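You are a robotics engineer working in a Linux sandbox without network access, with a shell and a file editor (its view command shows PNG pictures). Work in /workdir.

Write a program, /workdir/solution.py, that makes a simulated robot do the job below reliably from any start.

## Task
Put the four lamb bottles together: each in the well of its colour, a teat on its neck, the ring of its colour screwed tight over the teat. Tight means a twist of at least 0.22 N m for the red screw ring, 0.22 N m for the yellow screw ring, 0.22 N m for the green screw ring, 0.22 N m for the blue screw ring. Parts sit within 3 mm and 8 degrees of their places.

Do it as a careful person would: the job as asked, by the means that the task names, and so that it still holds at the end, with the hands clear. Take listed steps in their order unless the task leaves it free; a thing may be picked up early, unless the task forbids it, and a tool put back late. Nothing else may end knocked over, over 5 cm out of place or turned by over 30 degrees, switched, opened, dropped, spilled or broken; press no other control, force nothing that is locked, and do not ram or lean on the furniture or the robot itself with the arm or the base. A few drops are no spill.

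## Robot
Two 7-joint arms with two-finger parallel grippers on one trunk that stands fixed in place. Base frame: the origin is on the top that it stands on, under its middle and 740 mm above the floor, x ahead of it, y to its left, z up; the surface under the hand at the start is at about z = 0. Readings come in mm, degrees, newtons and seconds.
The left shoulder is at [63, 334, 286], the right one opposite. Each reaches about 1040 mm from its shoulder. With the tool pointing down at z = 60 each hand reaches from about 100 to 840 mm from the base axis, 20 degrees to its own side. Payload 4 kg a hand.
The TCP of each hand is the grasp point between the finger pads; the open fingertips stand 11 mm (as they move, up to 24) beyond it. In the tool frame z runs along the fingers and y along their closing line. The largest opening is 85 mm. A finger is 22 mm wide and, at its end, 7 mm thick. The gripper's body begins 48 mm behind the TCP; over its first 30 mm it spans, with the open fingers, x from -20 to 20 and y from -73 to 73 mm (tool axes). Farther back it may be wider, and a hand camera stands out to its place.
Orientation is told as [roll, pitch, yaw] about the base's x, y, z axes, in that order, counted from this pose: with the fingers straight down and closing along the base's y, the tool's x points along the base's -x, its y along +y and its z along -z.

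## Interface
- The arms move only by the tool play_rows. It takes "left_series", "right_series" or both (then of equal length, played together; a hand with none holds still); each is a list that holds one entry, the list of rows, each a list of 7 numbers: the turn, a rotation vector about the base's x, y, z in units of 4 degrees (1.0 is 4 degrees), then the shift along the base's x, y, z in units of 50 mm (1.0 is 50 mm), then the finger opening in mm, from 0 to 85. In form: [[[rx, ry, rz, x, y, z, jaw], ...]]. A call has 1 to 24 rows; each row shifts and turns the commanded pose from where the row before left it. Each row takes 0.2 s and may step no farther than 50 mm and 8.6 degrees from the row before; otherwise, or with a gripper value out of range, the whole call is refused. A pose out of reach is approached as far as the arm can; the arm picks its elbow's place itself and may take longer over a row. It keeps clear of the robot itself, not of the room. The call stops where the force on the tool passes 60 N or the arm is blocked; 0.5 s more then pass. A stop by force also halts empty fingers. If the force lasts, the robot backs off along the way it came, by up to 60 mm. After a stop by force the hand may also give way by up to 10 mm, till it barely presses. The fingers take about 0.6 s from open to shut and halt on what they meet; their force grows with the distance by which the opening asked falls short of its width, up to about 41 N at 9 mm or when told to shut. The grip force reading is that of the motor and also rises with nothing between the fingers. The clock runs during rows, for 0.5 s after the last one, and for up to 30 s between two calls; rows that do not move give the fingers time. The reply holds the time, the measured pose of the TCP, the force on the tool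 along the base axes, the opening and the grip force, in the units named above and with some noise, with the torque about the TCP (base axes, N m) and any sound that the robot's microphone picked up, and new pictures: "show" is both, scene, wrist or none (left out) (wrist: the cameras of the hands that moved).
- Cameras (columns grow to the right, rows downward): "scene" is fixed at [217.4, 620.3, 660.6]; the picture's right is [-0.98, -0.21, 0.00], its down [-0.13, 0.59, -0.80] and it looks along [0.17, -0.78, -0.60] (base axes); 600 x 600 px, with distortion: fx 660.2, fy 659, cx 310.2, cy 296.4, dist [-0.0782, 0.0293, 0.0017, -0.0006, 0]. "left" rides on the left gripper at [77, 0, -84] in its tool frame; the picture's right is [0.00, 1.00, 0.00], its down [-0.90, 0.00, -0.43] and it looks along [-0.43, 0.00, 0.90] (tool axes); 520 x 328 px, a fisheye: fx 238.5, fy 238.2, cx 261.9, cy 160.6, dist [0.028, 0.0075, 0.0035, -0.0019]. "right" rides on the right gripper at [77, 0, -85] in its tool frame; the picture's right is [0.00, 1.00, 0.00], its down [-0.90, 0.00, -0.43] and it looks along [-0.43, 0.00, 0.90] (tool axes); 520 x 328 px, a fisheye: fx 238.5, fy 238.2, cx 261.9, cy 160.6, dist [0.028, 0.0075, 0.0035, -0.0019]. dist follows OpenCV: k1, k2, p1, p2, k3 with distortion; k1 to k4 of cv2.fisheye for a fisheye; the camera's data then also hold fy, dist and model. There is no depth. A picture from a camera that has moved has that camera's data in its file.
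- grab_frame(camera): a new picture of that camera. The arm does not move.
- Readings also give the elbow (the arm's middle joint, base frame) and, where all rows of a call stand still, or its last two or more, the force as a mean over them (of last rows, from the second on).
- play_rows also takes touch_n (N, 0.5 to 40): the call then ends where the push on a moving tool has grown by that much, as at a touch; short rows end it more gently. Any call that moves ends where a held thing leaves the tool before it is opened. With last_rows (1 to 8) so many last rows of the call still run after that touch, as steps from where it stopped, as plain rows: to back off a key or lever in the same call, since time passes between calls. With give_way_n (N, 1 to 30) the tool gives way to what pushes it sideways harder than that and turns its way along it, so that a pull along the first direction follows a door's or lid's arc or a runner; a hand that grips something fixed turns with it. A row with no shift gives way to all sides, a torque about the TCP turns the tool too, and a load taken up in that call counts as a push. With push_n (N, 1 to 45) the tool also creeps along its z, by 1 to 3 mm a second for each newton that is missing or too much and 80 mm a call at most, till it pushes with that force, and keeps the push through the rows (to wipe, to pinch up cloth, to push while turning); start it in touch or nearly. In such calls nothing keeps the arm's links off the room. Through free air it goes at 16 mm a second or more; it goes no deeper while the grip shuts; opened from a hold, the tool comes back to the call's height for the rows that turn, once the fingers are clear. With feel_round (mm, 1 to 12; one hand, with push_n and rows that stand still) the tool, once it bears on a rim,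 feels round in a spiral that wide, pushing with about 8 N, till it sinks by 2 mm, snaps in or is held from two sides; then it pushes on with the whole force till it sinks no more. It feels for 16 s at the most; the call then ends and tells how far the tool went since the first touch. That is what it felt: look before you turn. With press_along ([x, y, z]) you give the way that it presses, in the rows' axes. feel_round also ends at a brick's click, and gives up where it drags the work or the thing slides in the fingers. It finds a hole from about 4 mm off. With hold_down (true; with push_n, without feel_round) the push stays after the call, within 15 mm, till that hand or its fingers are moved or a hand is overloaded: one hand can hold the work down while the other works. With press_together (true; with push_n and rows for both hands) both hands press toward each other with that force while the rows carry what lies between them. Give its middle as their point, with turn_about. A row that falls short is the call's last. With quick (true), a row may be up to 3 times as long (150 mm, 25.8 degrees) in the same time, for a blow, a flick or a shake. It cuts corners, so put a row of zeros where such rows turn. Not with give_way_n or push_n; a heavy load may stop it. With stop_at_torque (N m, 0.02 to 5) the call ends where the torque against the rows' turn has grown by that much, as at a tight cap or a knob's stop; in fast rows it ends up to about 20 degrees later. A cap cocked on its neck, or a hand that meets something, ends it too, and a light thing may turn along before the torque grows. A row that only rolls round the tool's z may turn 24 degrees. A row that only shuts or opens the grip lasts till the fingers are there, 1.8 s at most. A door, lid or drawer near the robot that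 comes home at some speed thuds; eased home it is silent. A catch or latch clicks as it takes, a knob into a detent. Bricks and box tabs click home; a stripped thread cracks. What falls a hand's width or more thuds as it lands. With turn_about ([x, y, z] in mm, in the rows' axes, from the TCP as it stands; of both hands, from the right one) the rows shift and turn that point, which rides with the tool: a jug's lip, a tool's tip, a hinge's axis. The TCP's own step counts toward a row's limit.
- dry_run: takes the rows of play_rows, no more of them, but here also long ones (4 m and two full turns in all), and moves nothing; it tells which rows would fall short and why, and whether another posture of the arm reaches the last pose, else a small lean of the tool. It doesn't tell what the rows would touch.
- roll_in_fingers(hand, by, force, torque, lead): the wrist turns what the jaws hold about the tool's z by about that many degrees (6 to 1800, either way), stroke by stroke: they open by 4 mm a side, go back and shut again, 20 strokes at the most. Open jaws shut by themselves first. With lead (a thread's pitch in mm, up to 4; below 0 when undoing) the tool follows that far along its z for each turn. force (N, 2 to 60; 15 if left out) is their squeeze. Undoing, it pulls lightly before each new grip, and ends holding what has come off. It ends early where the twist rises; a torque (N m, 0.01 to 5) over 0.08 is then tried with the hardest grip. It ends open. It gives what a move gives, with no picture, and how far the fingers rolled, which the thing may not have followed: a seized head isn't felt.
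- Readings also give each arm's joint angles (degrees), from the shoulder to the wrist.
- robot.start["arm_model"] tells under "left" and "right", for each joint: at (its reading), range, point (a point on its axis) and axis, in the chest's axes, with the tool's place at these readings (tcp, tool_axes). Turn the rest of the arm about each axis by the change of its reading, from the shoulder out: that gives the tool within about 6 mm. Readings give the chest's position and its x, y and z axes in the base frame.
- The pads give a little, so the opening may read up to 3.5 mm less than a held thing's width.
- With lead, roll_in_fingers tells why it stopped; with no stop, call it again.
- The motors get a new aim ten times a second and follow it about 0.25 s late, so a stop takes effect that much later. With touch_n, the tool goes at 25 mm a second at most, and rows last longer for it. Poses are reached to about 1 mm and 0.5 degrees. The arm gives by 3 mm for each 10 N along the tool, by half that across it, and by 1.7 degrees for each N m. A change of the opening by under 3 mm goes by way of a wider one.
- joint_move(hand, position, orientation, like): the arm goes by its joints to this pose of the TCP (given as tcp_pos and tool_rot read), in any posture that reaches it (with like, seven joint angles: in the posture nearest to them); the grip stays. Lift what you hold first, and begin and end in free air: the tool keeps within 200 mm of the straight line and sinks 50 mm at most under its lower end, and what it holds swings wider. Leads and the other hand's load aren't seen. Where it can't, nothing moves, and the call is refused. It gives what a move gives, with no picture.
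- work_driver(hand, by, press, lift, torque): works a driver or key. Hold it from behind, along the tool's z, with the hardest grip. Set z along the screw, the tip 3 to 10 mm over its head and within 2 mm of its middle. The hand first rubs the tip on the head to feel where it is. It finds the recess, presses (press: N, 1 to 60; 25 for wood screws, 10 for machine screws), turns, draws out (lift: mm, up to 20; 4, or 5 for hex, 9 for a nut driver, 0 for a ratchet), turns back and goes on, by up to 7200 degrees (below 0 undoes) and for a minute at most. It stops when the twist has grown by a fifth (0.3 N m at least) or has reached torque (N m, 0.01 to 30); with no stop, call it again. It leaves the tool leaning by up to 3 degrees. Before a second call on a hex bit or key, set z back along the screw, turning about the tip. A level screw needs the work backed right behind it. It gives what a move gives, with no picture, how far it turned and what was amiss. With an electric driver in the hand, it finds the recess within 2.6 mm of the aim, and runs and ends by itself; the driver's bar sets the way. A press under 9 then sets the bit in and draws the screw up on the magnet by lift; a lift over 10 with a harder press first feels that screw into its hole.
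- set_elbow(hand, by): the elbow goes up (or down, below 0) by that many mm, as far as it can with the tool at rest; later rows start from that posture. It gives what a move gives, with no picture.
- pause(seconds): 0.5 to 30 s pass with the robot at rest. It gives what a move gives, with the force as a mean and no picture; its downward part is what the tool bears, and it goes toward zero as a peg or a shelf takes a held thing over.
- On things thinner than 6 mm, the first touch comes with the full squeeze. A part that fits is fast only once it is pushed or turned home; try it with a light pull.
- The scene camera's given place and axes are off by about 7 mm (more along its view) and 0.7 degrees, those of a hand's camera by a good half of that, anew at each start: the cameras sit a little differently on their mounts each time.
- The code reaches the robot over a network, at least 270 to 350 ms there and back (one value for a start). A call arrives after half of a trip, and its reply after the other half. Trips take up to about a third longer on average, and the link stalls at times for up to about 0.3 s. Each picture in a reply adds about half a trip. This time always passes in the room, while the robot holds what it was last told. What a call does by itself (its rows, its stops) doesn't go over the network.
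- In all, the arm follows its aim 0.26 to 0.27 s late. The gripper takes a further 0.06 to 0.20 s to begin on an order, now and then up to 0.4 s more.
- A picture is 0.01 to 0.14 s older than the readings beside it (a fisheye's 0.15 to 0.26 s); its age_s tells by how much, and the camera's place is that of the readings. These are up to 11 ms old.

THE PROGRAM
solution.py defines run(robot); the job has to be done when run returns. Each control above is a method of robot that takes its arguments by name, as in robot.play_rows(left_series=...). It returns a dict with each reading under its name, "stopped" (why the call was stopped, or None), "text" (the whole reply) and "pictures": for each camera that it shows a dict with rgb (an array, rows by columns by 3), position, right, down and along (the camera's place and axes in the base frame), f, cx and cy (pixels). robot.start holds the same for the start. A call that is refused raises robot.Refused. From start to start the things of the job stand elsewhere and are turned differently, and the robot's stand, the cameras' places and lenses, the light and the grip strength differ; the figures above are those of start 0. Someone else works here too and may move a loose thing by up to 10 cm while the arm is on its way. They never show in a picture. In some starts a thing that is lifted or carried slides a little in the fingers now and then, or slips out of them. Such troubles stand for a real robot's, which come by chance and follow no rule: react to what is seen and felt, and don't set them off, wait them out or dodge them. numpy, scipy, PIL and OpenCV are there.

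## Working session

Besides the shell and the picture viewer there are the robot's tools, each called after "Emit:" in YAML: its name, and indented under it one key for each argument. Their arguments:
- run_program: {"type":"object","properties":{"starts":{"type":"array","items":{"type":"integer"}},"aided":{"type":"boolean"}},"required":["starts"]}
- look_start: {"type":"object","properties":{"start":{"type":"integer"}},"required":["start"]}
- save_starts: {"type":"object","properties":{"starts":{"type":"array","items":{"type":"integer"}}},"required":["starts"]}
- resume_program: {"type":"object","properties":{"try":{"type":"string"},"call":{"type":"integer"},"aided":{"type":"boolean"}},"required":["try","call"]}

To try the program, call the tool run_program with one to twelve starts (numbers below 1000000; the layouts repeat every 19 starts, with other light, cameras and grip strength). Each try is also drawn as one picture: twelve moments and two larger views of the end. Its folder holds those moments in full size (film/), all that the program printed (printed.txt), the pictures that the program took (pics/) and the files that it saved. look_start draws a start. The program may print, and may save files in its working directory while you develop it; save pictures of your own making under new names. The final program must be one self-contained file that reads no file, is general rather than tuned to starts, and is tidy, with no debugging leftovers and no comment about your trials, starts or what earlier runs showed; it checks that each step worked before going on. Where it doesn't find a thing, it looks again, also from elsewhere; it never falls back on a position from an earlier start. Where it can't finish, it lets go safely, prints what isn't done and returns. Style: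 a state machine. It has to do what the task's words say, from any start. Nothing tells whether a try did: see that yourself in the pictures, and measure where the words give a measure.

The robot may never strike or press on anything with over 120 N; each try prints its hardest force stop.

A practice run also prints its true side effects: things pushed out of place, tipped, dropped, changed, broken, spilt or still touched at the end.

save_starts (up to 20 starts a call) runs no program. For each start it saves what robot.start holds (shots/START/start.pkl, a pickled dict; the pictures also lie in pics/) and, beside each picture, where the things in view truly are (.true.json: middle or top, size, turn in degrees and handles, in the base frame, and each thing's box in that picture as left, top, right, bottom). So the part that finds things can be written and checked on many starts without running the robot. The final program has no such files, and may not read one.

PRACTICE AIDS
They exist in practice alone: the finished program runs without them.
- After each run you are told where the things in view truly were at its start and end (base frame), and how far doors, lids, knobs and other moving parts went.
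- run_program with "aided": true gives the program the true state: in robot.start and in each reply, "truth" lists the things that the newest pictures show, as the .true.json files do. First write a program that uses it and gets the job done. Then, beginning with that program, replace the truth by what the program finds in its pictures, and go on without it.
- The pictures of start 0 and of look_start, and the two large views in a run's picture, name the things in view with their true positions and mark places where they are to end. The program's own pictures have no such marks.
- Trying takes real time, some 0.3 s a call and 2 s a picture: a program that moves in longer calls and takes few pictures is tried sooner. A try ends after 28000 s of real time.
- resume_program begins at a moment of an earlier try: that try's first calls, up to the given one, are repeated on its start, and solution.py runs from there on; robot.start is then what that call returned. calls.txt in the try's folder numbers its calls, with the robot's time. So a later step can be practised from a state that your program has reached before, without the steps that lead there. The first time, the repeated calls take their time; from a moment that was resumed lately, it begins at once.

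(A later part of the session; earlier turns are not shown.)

View /workdir/tmp/ov0.png

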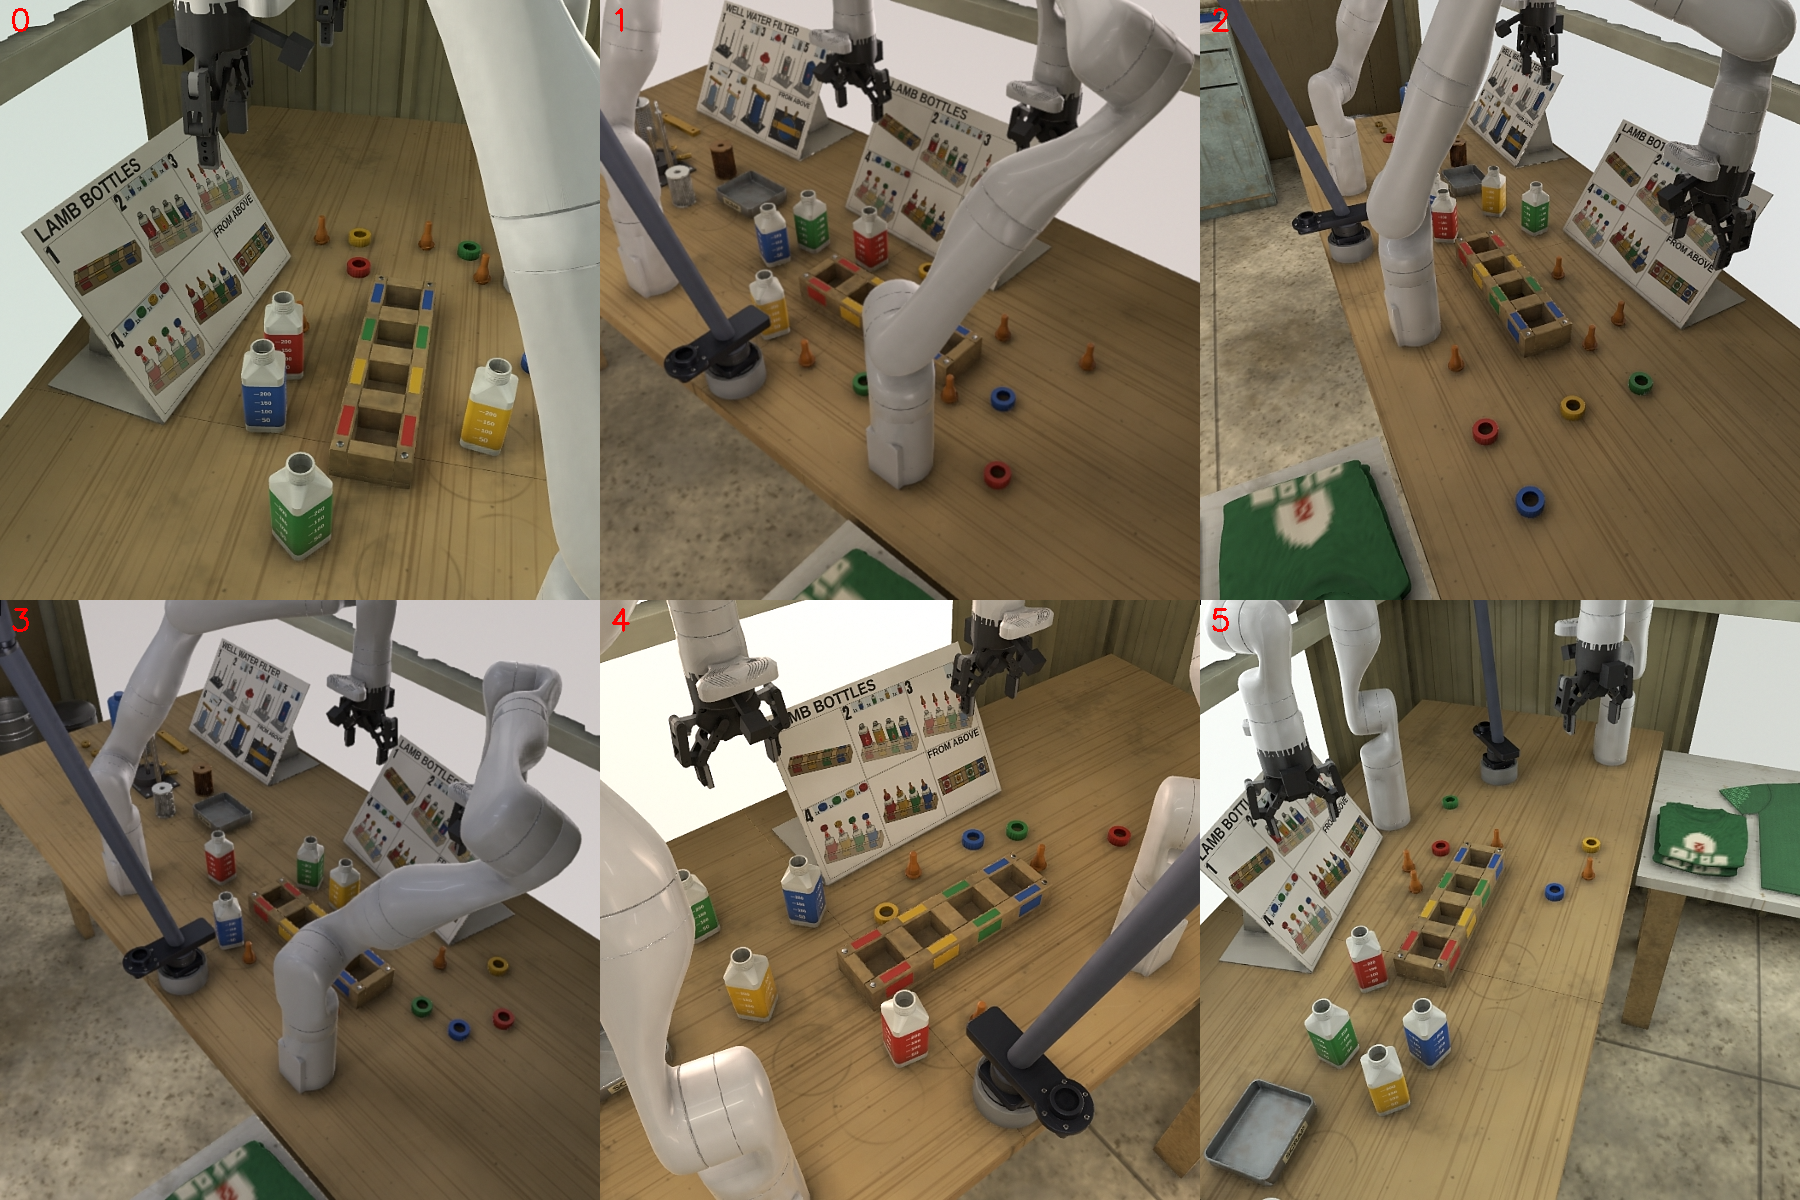

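View /workdir/tmp/ov1.png

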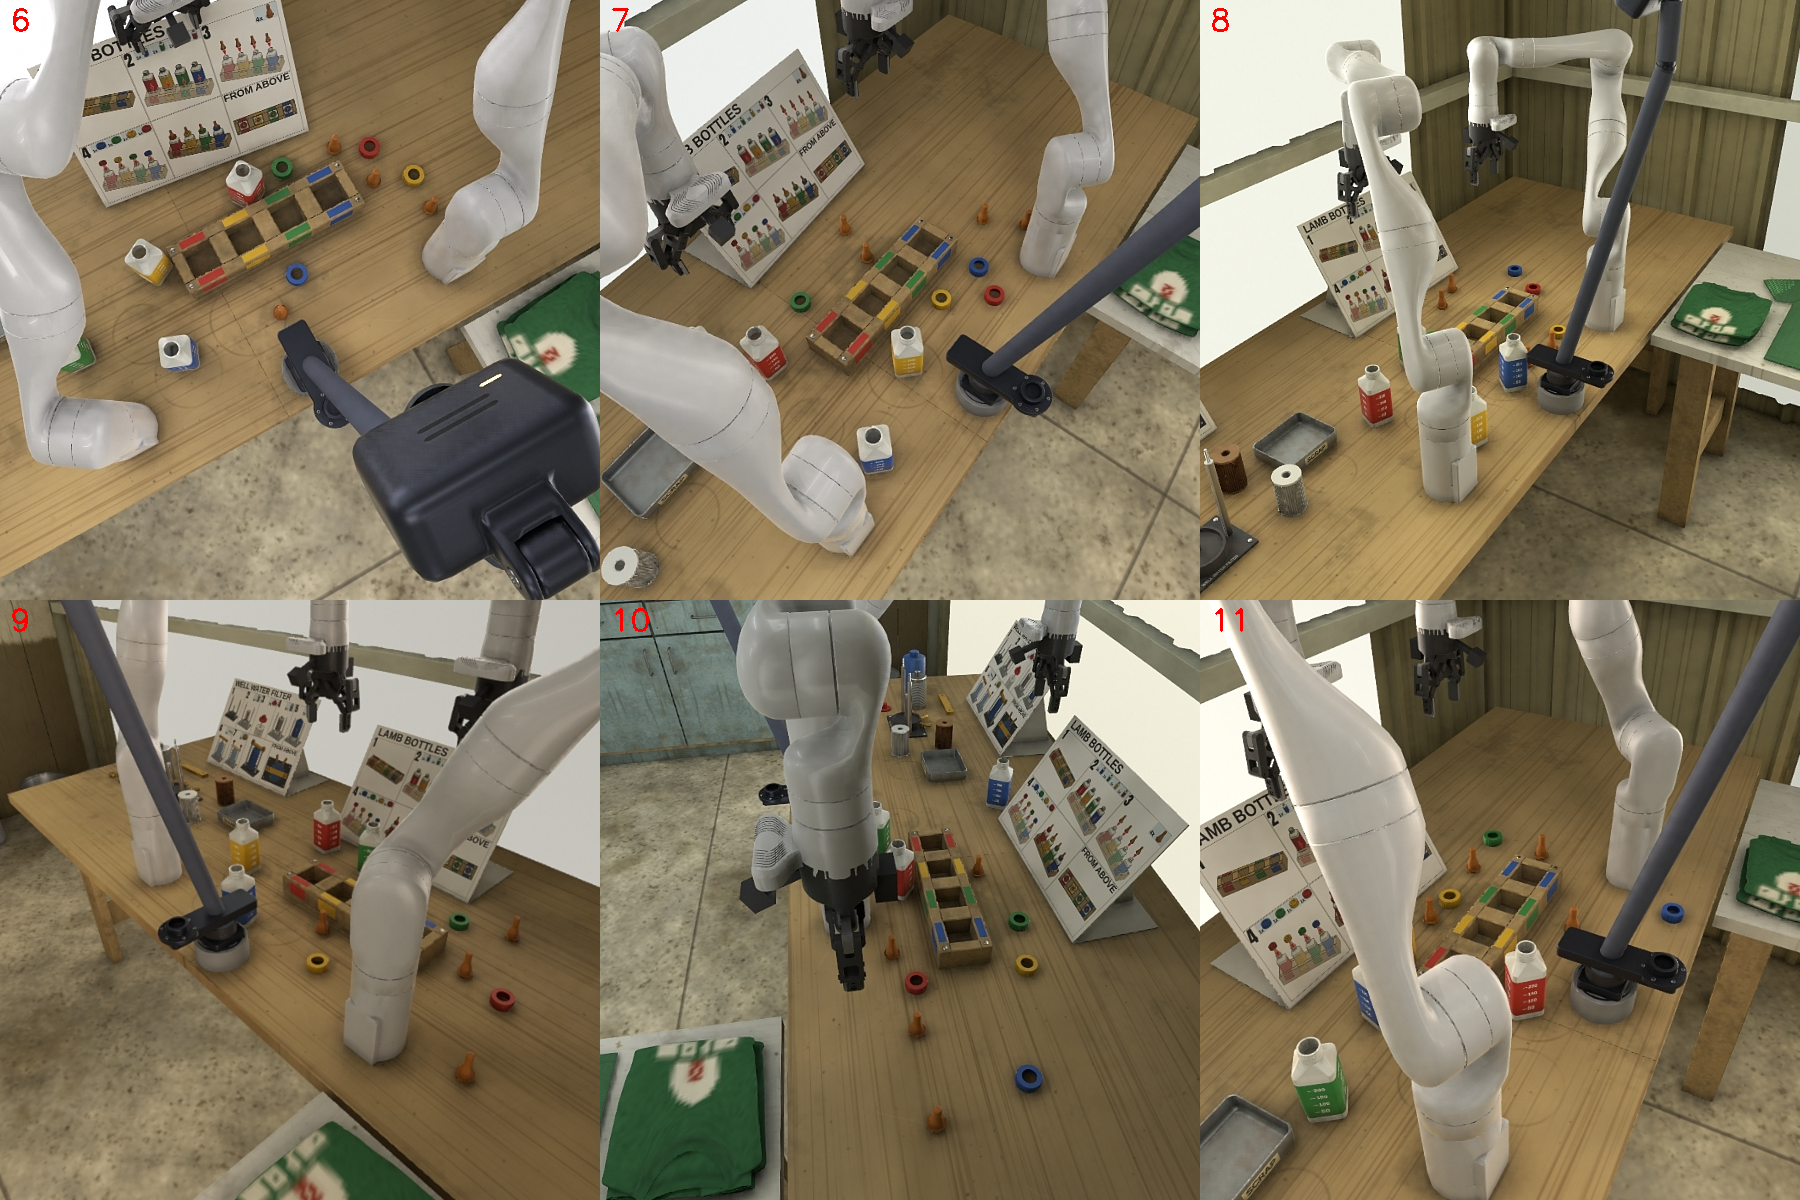

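View /workdir/tmp/ov2.png

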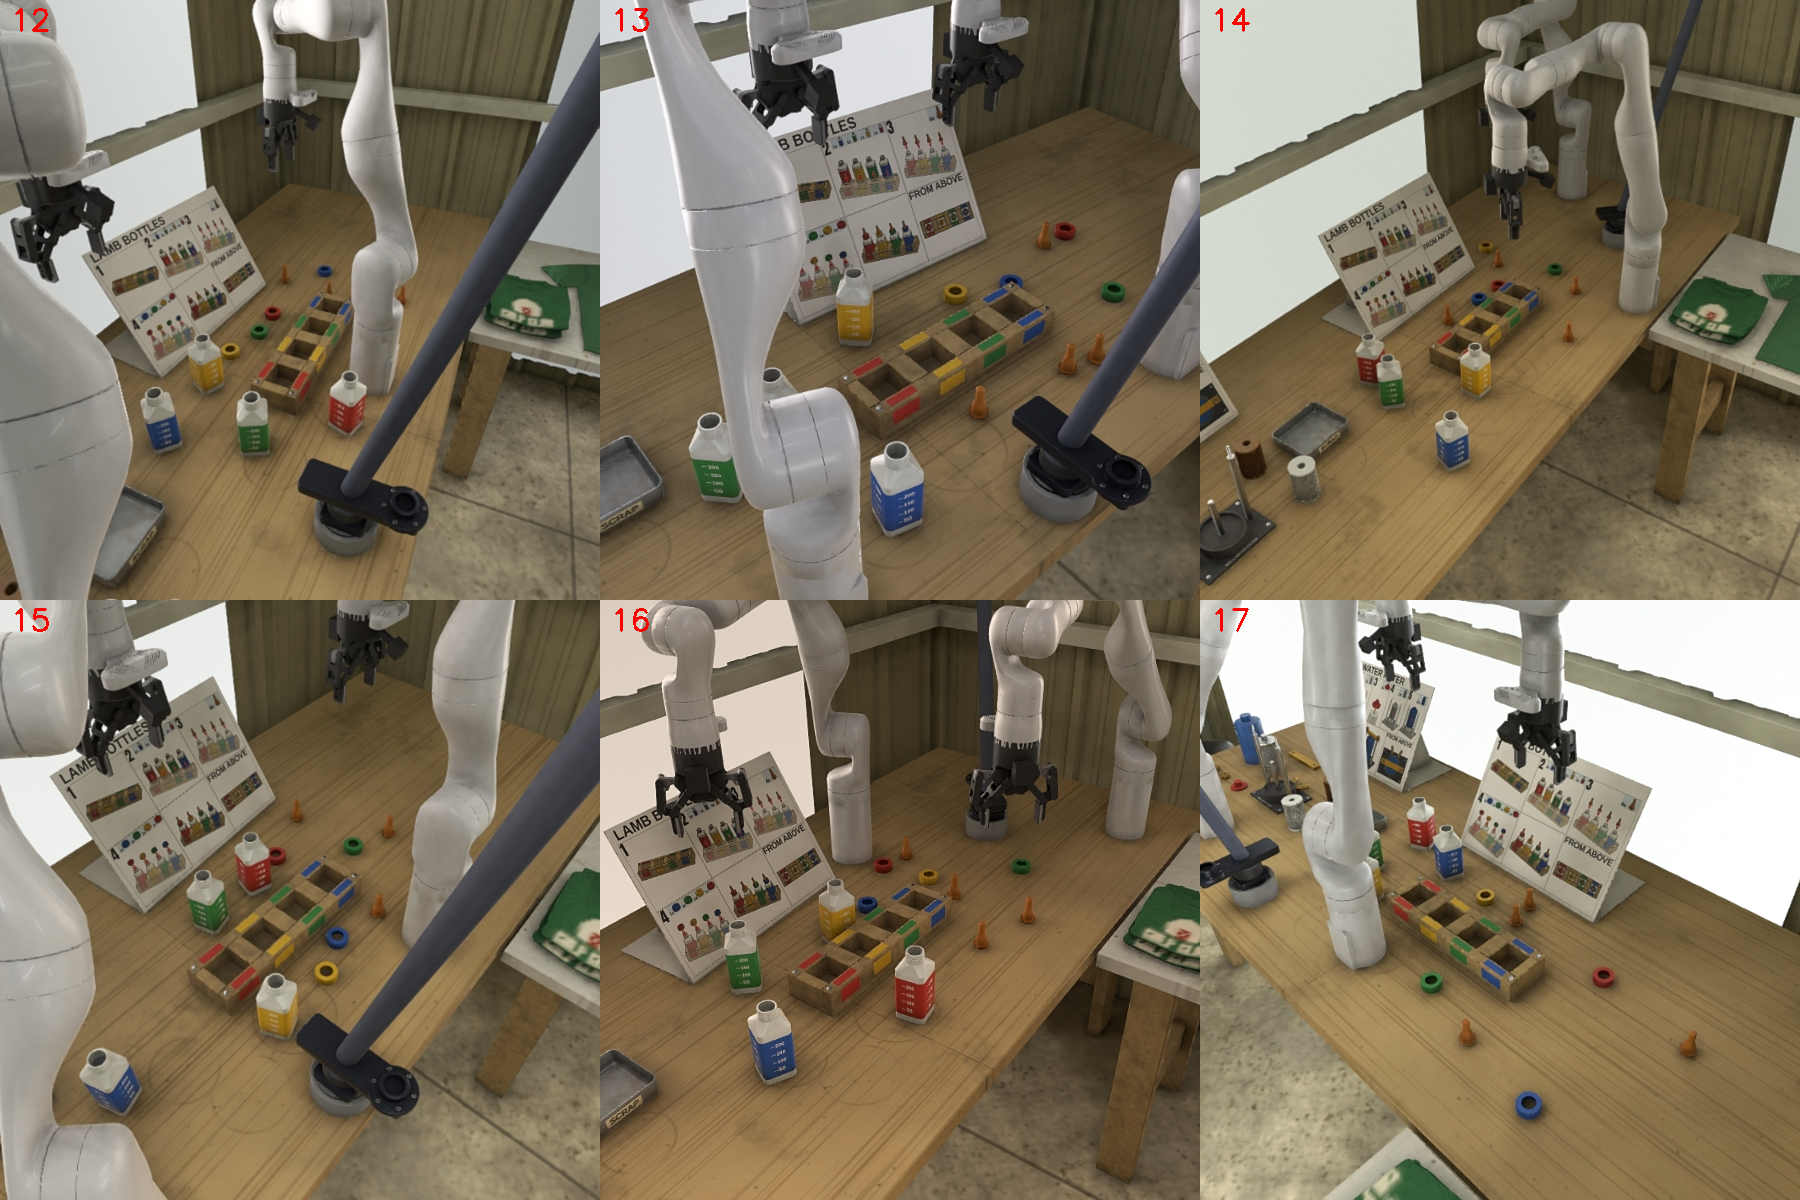

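Emit:
look_start:
  start: 4

```text
clock: 0.0
left_tcp_pos: [446.7, 108.6, 327.8]
left_tool_rot: [0.0, 0.0, 0.0]
left_force: [0.6, -0.3, 0.0]
left_moment: [-0.03, 0.02, 0.0]
left_opening: 85.2
left_gripper_force: 0.0
left_joint angles: [14.1, 20.4, -23.0, 79.3, 7.9, 81.8, 143.1]
left_elbow: [204.4, 299.3, 680.9]
right_tcp_pos: [440.7, -318.3, 273.5]
right_tool_rot: [0.0, 0.0, 0.0]
right_force: [-0.4, 0.7, -0.3]
right_moment: [-0.02, 0.02, 0.0]
right_opening: 85.2
right_gripper_force: 0.0
right_joint angles: [-50.1, 41.9, -91.9, 97.7, 42.0, 85.5, 133.5]
right_elbow: [229.7, -552.6, 600.4]
chest position: [-0.2, -0.2, 285.9]
chest axes: [[1.0, 0.0004, 0.0], [-0.0004, 1.0, 0.0], [0.0, 0.0, 1.0]]
pictures: runs/002_start4/pics/000_scene.png, runs/002_start4/pics/000_right.png, runs/002_start4/pics/000_left.png
```

```bash
cd /workdir; python3 -c "
import cv2,numpy as np
a=cv2.imread('shots/0/pics/000_scene.png')
b=cv2.imread('shots/4/pics/000_scene.png')
c=cv2.imread('shots/13/pics/000_scene.png')
A=cv2.resize(b[40:290,160:410],None,fx=3.6,fy=3.6,interpolation=cv2.INTER_CUBIC)
B=cv2.resize(a[200:575,230:530],None,fx=2.4,fy=2.4,interpolation=cv2.INTER_CUBIC)
cv2.imwrite('tmp/a.png',np.hstack([A,B]))
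"
```

```text
(no output)
```

View /workdir/tmp/a.png

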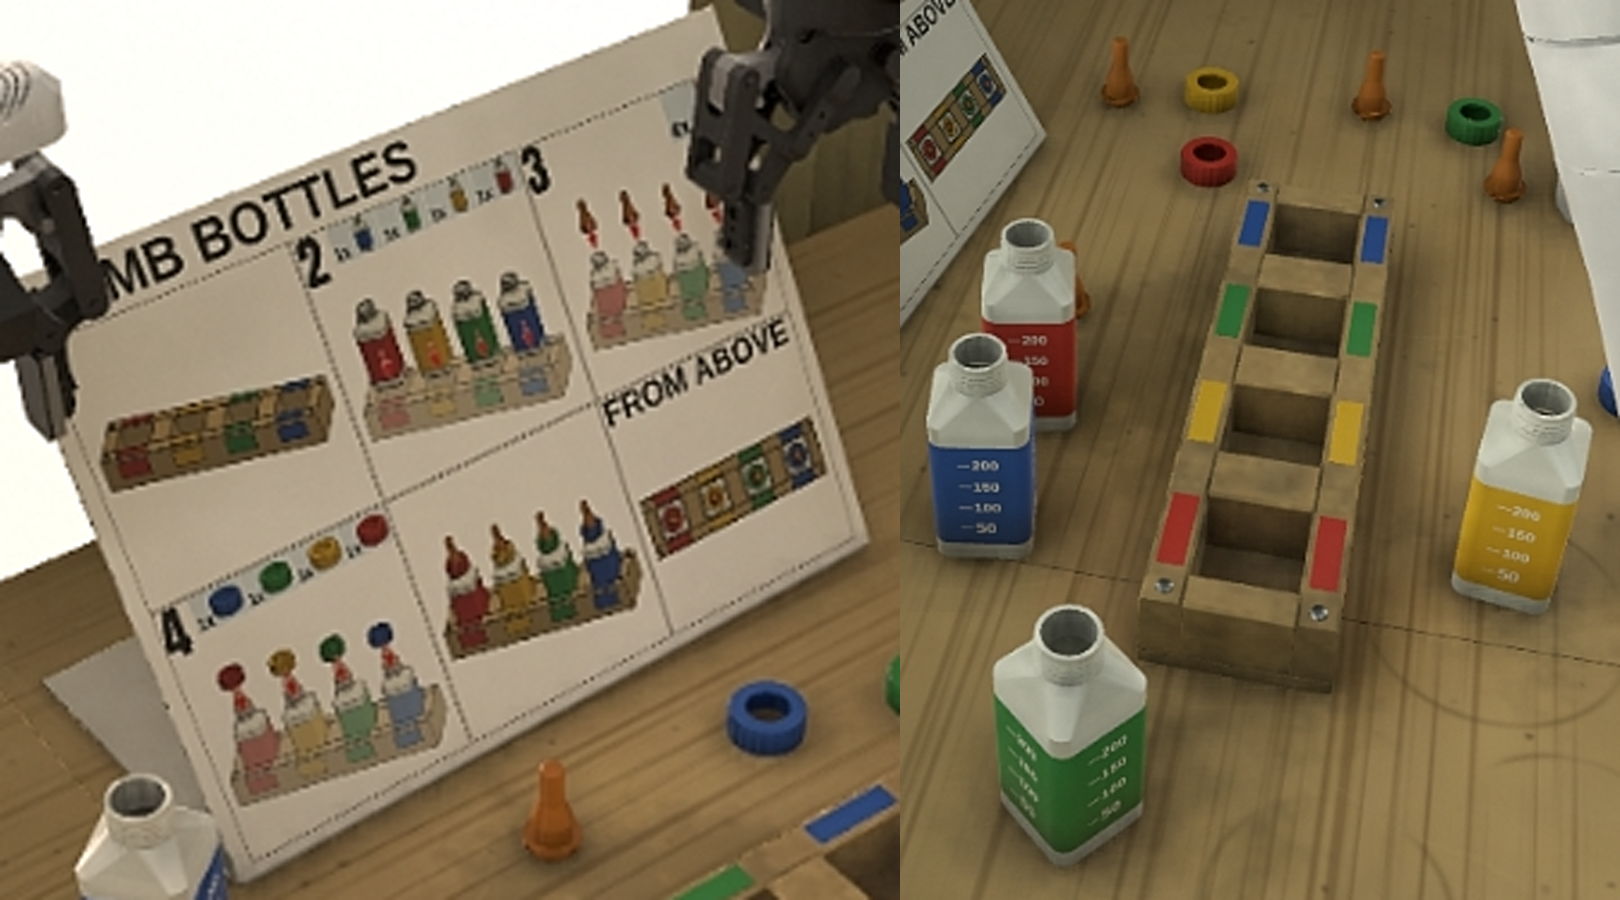

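View /workdir/runs/002_start4/pics/000_scene.png

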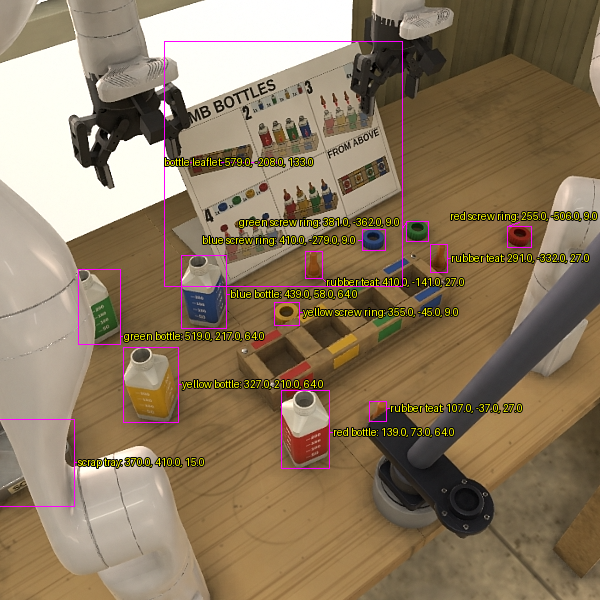

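```bash
cd /workdir; ls -R runs; cat > tmp/ov2.py <<'E'
import json,pickle,numpy as np,cv2
ims=[]
for s in range(19):
    d=pickle.load(open(f'shots/{s}/start.pkl','rb'))
    print(s,d['left_joint angles'],d['right_joint angles'])
    for c in ['left','right']:
        p=d['pictures'][c]
        print('    ',c,np.round(p['position']-d[c+'_tcp_pos'],1),p['along'],p['right'],p['f'],p['fy'],p['cx'],p['cy'],p['dist'], np.round(np.array(d['arm_model'][c]['tcp'])+d['chest position']-d[c+'_tcp_pos'],1))
        im=p['rgb'][:,:,::-1].copy(); cv2.putText(im,str(s)+c,(10,30),0,1,(0,0,255),2); ims.append(im)
sel=ims[2:18]
cv2.imwrite('tmp/a.png',np.vstack([np.hstack(sel[i:i+4]) for i in range(0,16,4)]))
E
python3 tmp/ov2.py
```

```text
runs:
002_start4

runs/002_start4:
pics

runs/002_start4/pics:
000_left.json
000_left.png
000_right.json
000_right.png
000_scene.json
000_scene.png
0 [38.9, 29.3, -1.3, 56.7, 0.6, 94.0, 140.0] [7.0, 17.5, 44.5, 82.7, -12.2, 84.6, -142.7]
     left [-76.2   0.1  84.4] [ 0.4304 -0.002  -0.9026] [ 5.0e-04  1.0e+00 -1.9e-03] 238.5 238.2 261.9 160.6 [ 0.028   0.0075  0.0035 -0.0019] [ 0.2 -0.1  0. ]
     right [-77.    0.3  84.2] [ 0.4314 -0.0025 -0.9022] [ 7.0e-04  1.0e+00 -2.4e-03] 238.5 238.2 261.9 160.6 [ 0.028   0.0075  0.0035 -0.0019] [-0.2  0.2  0.1]
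1 [7.2, 21.5, -30.9, 85.6, 11.2, 75.9, 141.0] [-41.1, 35.6, -82.7, 88.0, 35.3, 87.3, 138.2]
     left [-77.2  -0.3  84.5] [ 0.4296  0.0014 -0.903 ] [4.0e-04 1.0e+00 1.8e-03] 238.5 238.2 261.9 160.6 [ 0.028   0.0075  0.0035 -0.0019] [0.  0.1 0.1]
     right [-77.    0.3  84.4] [ 0.4304  0.0015 -0.9026] [9.0e-04 1.0e+00 2.2e-03] 238.5 238.2 261.9 160.6 [ 0.028   0.0075  0.0035 -0.0019] [-0.2 -0.1  0.1]
2 [45.1, 32.6, 6.1, 51.1, -3.3, 96.4, 139.7] [-22.3, 25.2, 20.6, 84.4, -9.1, 72.1, -136.1]
     left [-77.1  -0.5  84.5] [ 4.296e-01  8.000e-04 -9.030e-01] [-6.e-04  1.e+00  5.e-04] 238.5 238.2 261.9 160.6 [ 0.028   0.0075  0.0035 -0.0019] [-0.2  0.1  0.1]
     right [-76.7  -0.2  84.2] [ 4.294e-01  4.000e-04 -9.031e-01] [-9.e-04  1.e+00  1.e-04] 238.5 238.2 261.9 160.6 [ 0.028   0.0075  0.0035 -0.0019] [-0.3 -0.1 -0.1]
3 [40.6, 30.6, 0.0, 54.6, 0.0, 94.8, 139.4] [108.1, -37.0, 73.4, 98.3, 35.3, 93.1, 143.6]
     left [-76.3  -0.4  84.5] [ 4.311e-01 -2.000e-04 -9.024e-01] [-1.4e-03  1.0e+00 -9.0e-04] 238.5 238.2 261.9 160.6 [ 0.028   0.0075  0.0035 -0.0019] [ 0.1 -0.3 -0. ]
     right [-76.6   0.3  84.5] [ 4.307e-01 -1.000e-04 -9.025e-01] [-1.4e-03  1.0e+00 -7.0e-04] 238.5 238.2 261.9 160.6 [ 0.028   0.0075  0.0035 -0.0019] [0.  0.2 0.1]
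4 [14.1, 20.4, -23.0, 79.3, 7.9, 81.8, 143.1] [-50.1, 41.9, -91.9, 97.7, 42.0, 85.5, 133.5]
     left [-76.4   0.4  84.2] [ 4.295e-01  8.000e-04 -9.031e-01] [-1.e-04  1.e+00  9.e-04] 238.5 238.2 261.9 160.6 [ 0.028   0.0075  0.0035 -0.0019] [-0.1 -0.3 -0.1]
     right [-77.1  -0.1  84.3] [ 4.298e-01  6.000e-04 -9.029e-01] [6.e-04 1.e+00 9.e-04] 238.5 238.2 261.9 160.6 [ 0.028   0.0075  0.0035 -0.0019] [-0.4 -0.4  0.1]
5 [41.9, 33.8, -2.6, 49.1, 1.5, 97.1, 136.0] [-12.3, 15.9, 28.4, 93.7, -7.8, 72.4, -137.9]
     left [-77.4  -0.6  84.5] [ 0.4308 -0.001  -0.9024] [-6.0e-04  1.0e+00 -1.4e-03] 238.5 238.2 261.9 160.6 [ 0.028   0.0075  0.0035 -0.0019] [ 0.2 -0.2 -0.1]
     right [-76.7   0.1  84.2] [ 4.298e-01 -1.000e-04 -9.029e-01] [-6.e-04  1.e+00 -3.e-04] 238.5 238.2 261.9 160.6 [ 0.028   0.0075  0.0035 -0.0019] [ 0.   0.  -0.3]
6 [33.6, 45.0, -11.0, 44.0, 7.8, 91.5, 138.7] [-0.7, 23.4, 43.8, 77.8, -16.0, 85.0, -136.5]
     left [-77.   -0.9  84.8] [ 4.314e-01 -9.000e-04 -9.022e-01] [ 3.e-04  1.e+00 -8.e-04] 238.5 238.2 261.9 160.6 [ 0.028   0.0075  0.0035 -0.0019] [ 0.  -0.1  0.2]
     right [-77.    0.1  84.5] [ 0.4321 -0.0014 -0.9018] [ 6.0e-04  1.0e+00 -1.4e-03] 238.5 238.2 261.9 160.6 [ 0.028   0.0075  0.0035 -0.0019] [0.  0.  0.2]
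7 [-5.3, 17.8, -37.8, 94.0, 11.4, 72.1, 145.2] [-39.6, 36.6, -81.9, 88.6, 36.3, 86.3, 136.9]
     left [-77.2  -0.7  84.5] [ 4.302e-01 -8.000e-04 -9.028e-01] [-4.0e-04  1.0e+00 -1.1e-03] 238.5 238.2 261.9 160.6 [ 0.028   0.0075  0.0035 -0.0019] [-0.2 -0.1 -0.1]
     right [-76.9  -0.1  84.3] [ 4.307e-01 -9.000e-04 -9.025e-01] [ 7.e-04  1.e+00 -7.e-04] 238.5 238.2 261.9 160.6 [ 0.028   0.0075  0.0035 -0.0019] [-0.2 -0.3  0.2]
8 [32.0, 25.3, -6.9, 63.4, 3.0, 91.4, 141.8] [115.8, -42.6, 80.5, 98.0, 41.9, 90.4, 141.8]
     left [-77.5   0.1  84.3] [ 4.307e-01 -4.000e-04 -9.025e-01] [ 6.e-04  1.e+00 -2.e-04] 238.5 238.2 261.9 160.6 [ 0.028   0.0075  0.0035 -0.0019] [-0.1  0.1  0.1]
     right [-77.1   0.1  84.5] [ 4.313e-01 -7.000e-04 -9.022e-01] [2.e-03 1.e+00 1.e-04] 238.5 238.2 261.9 160.6 [ 0.028   0.0075  0.0035 -0.0019] [-0.2  0.   0.3]
9 [25.0, 11.3, -16.1, 87.1, 3.1, 82.1, 138.8] [120.0, -29.2, 74.2, 97.2, 28.0, 91.2, 132.6]
     left [-76.4  -0.6  84.6] [ 4.299e-01 -6.000e-04 -9.029e-01] [ 8.e-04  1.e+00 -2.e-04] 238.5 238.2 261.9 160.6 [ 0.028   0.0075  0.0035 -0.0019] [-0.1 -0.1  0.1]
     right [-76.8   0.1  84.5] [ 4.306e-01 -5.000e-04 -9.025e-01] [0.0012 1.     0.    ] 238.5 238.2 261.9 160.6 [ 0.028   0.0075  0.0035 -0.0019] [-0.1  0.1  0. ]
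10 [30.0, 41.8, -12.6, 48.8, 8.3, 90.2, 140.6] [-81.3, 5.6, 9.5, 98.6, -0.9, 75.9, -89.0]
     left [-77.5  -0.1  84.4] [ 4.291e-01 -1.000e-04 -9.033e-01] [3.e-04 1.e+00 1.e-04] 238.5 238.2 261.9 160.6 [ 0.028   0.0075  0.0035 -0.0019] [-0.1  0.3 -0.1]
     right [-76.8  -0.1  84.3] [ 4.291e-01 -5.000e-04 -9.032e-01] [ 0.e+00  1.e+00 -6.e-04] 238.5 238.2 261.9 160.6 [ 0.028   0.0075  0.0035 -0.0019] [0.1 0.  0. ]
11 [19.8, 23.0, -19.5, 76.5, 7.6, 81.7, 141.0] [43.1, 27.1, 68.6, 93.0, -25.8, 77.6, -151.0]
     left [-77.6  -0.4  84.5] [ 4.302e-01  2.000e-04 -9.028e-01] [5.e-04 1.e+00 4.e-04] 238.5 238.2 261.9 160.6 [ 0.028   0.0075  0.0035 -0.0019] [-0.1 -0.2 -0.1]
     right [-77.1  -0.1  84.2] [ 4.314e-01  5.000e-04 -9.021e-01] [-6.e-04  1.e+00  2.e-04] 238.5 238.2 261.9 160.6 [ 0.028   0.0075  0.0035 -0.0019] [-0.2 -0.1  0.1]
12 [44.2, 31.7, 5.6, 52.7, -3.0, 95.7, 140.3] [-20.9, 16.4, 25.3, 80.0, -6.9, 85.2, -134.1]
     left [-77.1  -0.5  84.4] [ 4.307e-01 -1.000e-04 -9.025e-01] [ 0.e+00  1.e+00 -2.e-04] 238.5 238.2 261.9 160.6 [ 0.028   0.0075  0.0035 -0.0019] [-0.2  0.1  0. ]
     right [-76.8   0.   84.4] [ 4.306e-01 -2.000e-04 -9.025e-01] [-1.e-04  1.e+00 -2.e-04] 238.5 238.2 261.9 160.6 [ 0.028   0.0075  0.0035 -0.0019] [-0.1  0.2  0. ]
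13 [19.8, 22.3, -19.4, 72.4, 7.2, 86.5, 141.7] [-38.5, 37.7, -81.5, 89.5, 37.4, 85.2, 135.5]
     left [-77.2  -0.8  84.2] [ 0.4306  0.0015 -0.9026] [-1.8e-03  1.0e+00  9.0e-04] 238.5 238.2 261.9 160.6 [ 0.028   0.0075  0.0035 -0.0019] [ 0.1 -0.3 -0.4]
     right [-77.   -0.4  84.2] [ 0.4312  0.0018 -0.9023] [-0.0012  1.      0.0014] 238.5 238.2 261.9 160.6 [ 0.028   0.0075  0.0035 -0.0019] [ 0.  -0.6 -0.3]
14 [12.8, 13.2, 43.1, 84.8, -9.0, 85.6, -149.8] [50.4, 24.0, 1.5, 69.8, -0.6, 86.2, 131.0]
     left [-77.1   0.4  84.6] [ 0.4302 -0.001  -0.9027] [ 0.      1.     -0.0012] 238.5 238.2 261.9 160.6 [ 0.028   0.0075  0.0035 -0.0019] [-0.2 -0.2  0.1]
     right [-77.    0.2  84.6] [ 4.300e-01 -4.000e-04 -9.028e-01] [ 3.e-04  1.e+00 -3.e-04] 238.5 238.2 261.9 160.6 [ 0.028   0.0075  0.0035 -0.0019] [-0.2  0.1  0.2]
15 [46.1, 35.8, 3.6, 45.5, -2.1, 98.8, 136.5] [-0.4, 7.7, 32.7, 97.8, -4.3, 75.7, -146.0]
     left [-76.9  -0.7  84.5] [ 4.311e-01 -9.000e-04 -9.022e-01] [ 5.e-04  1.e+00 -6.e-04] 238.5 238.2 261.9 160.6 [ 0.028   0.0075  0.0035 -0.0019] [ 0.  -0.1 -0. ]
     right [-76.8  -0.1  84.4] [ 0.431  -0.001  -0.9023] [ 9.e-04  1.e+00 -6.e-04] 238.5 238.2 261.9 160.6 [ 0.028   0.0075  0.0035 -0.0019] [-0.2  0.   0.1]
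16 [51.7, 38.2, 10.7, 60.8, -6.7, 81.6, 137.7] [-20.9, 21.4, 20.1, 85.9, -7.5, 74.1, -138.2]
     left [-76.4   0.4  84.4] [ 4.310e-01 -2.000e-04 -9.023e-01] [-0.e+00  1.e+00 -2.e-04] 238.5 238.2 261.9 160.6 [ 0.028   0.0075  0.0035 -0.0019] [-0.3  0.2  0. ]
     right [-76.6  -0.1  84.7] [ 4.313e-01  3.000e-04 -9.022e-01] [-2.e-04  1.e+00  2.e-04] 238.5 238.2 261.9 160.6 [ 0.028   0.0075  0.0035 -0.0019] [0.  0.  0.3]
17 [35.1, 31.8, -12.5, 53.3, 6.6, 95.4, 134.8] [11.8, 10.3, 45.3, 93.2, -7.4, 79.6, -145.6]
     left [-76.7   0.8  84.2] [ 0.4308  0.0014 -0.9024] [-0.      1.      0.0016] 238.5 238.2 261.9 160.6 [ 0.028   0.0075  0.0035 -0.0019] [-0.2  0.  -0.2]
     right [-76.8   0.   84.3] [ 0.4306  0.0015 -0.9026] [1.0e-04 1.0e+00 1.8e-03] 238.5 238.2 261.9 160.6 [ 0.028   0.0075  0.0035 -0.0019] [-0.1  0.1  0. ]
18 [50.8, 37.6, 9.3, 58.5, -5.7, 84.2, 137.2] [-2.5, 12.9, 34.9, 91.9, -7.5, 77.6, -141.6]
     left [-76.2  -0.6  84.6] [ 0.4315  0.0011 -0.9021] [-9.e-04  1.e+00  8.e-04] 238.5 238.2 261.9 160.6 [ 0.028   0.0075  0.0035 -0.0019] [ 0.1 -0.3  0. ]
     right [-76.7  -0.1  84.4] [ 4.310e-01  9.000e-04 -9.023e-01] [-8.e-04  1.e+00  6.e-04] 238.5 238.2 261.9 160.6 [ 0.028   0.0075  0.0035 -0.0019] [-0.1 -0.2 -0.1]
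```

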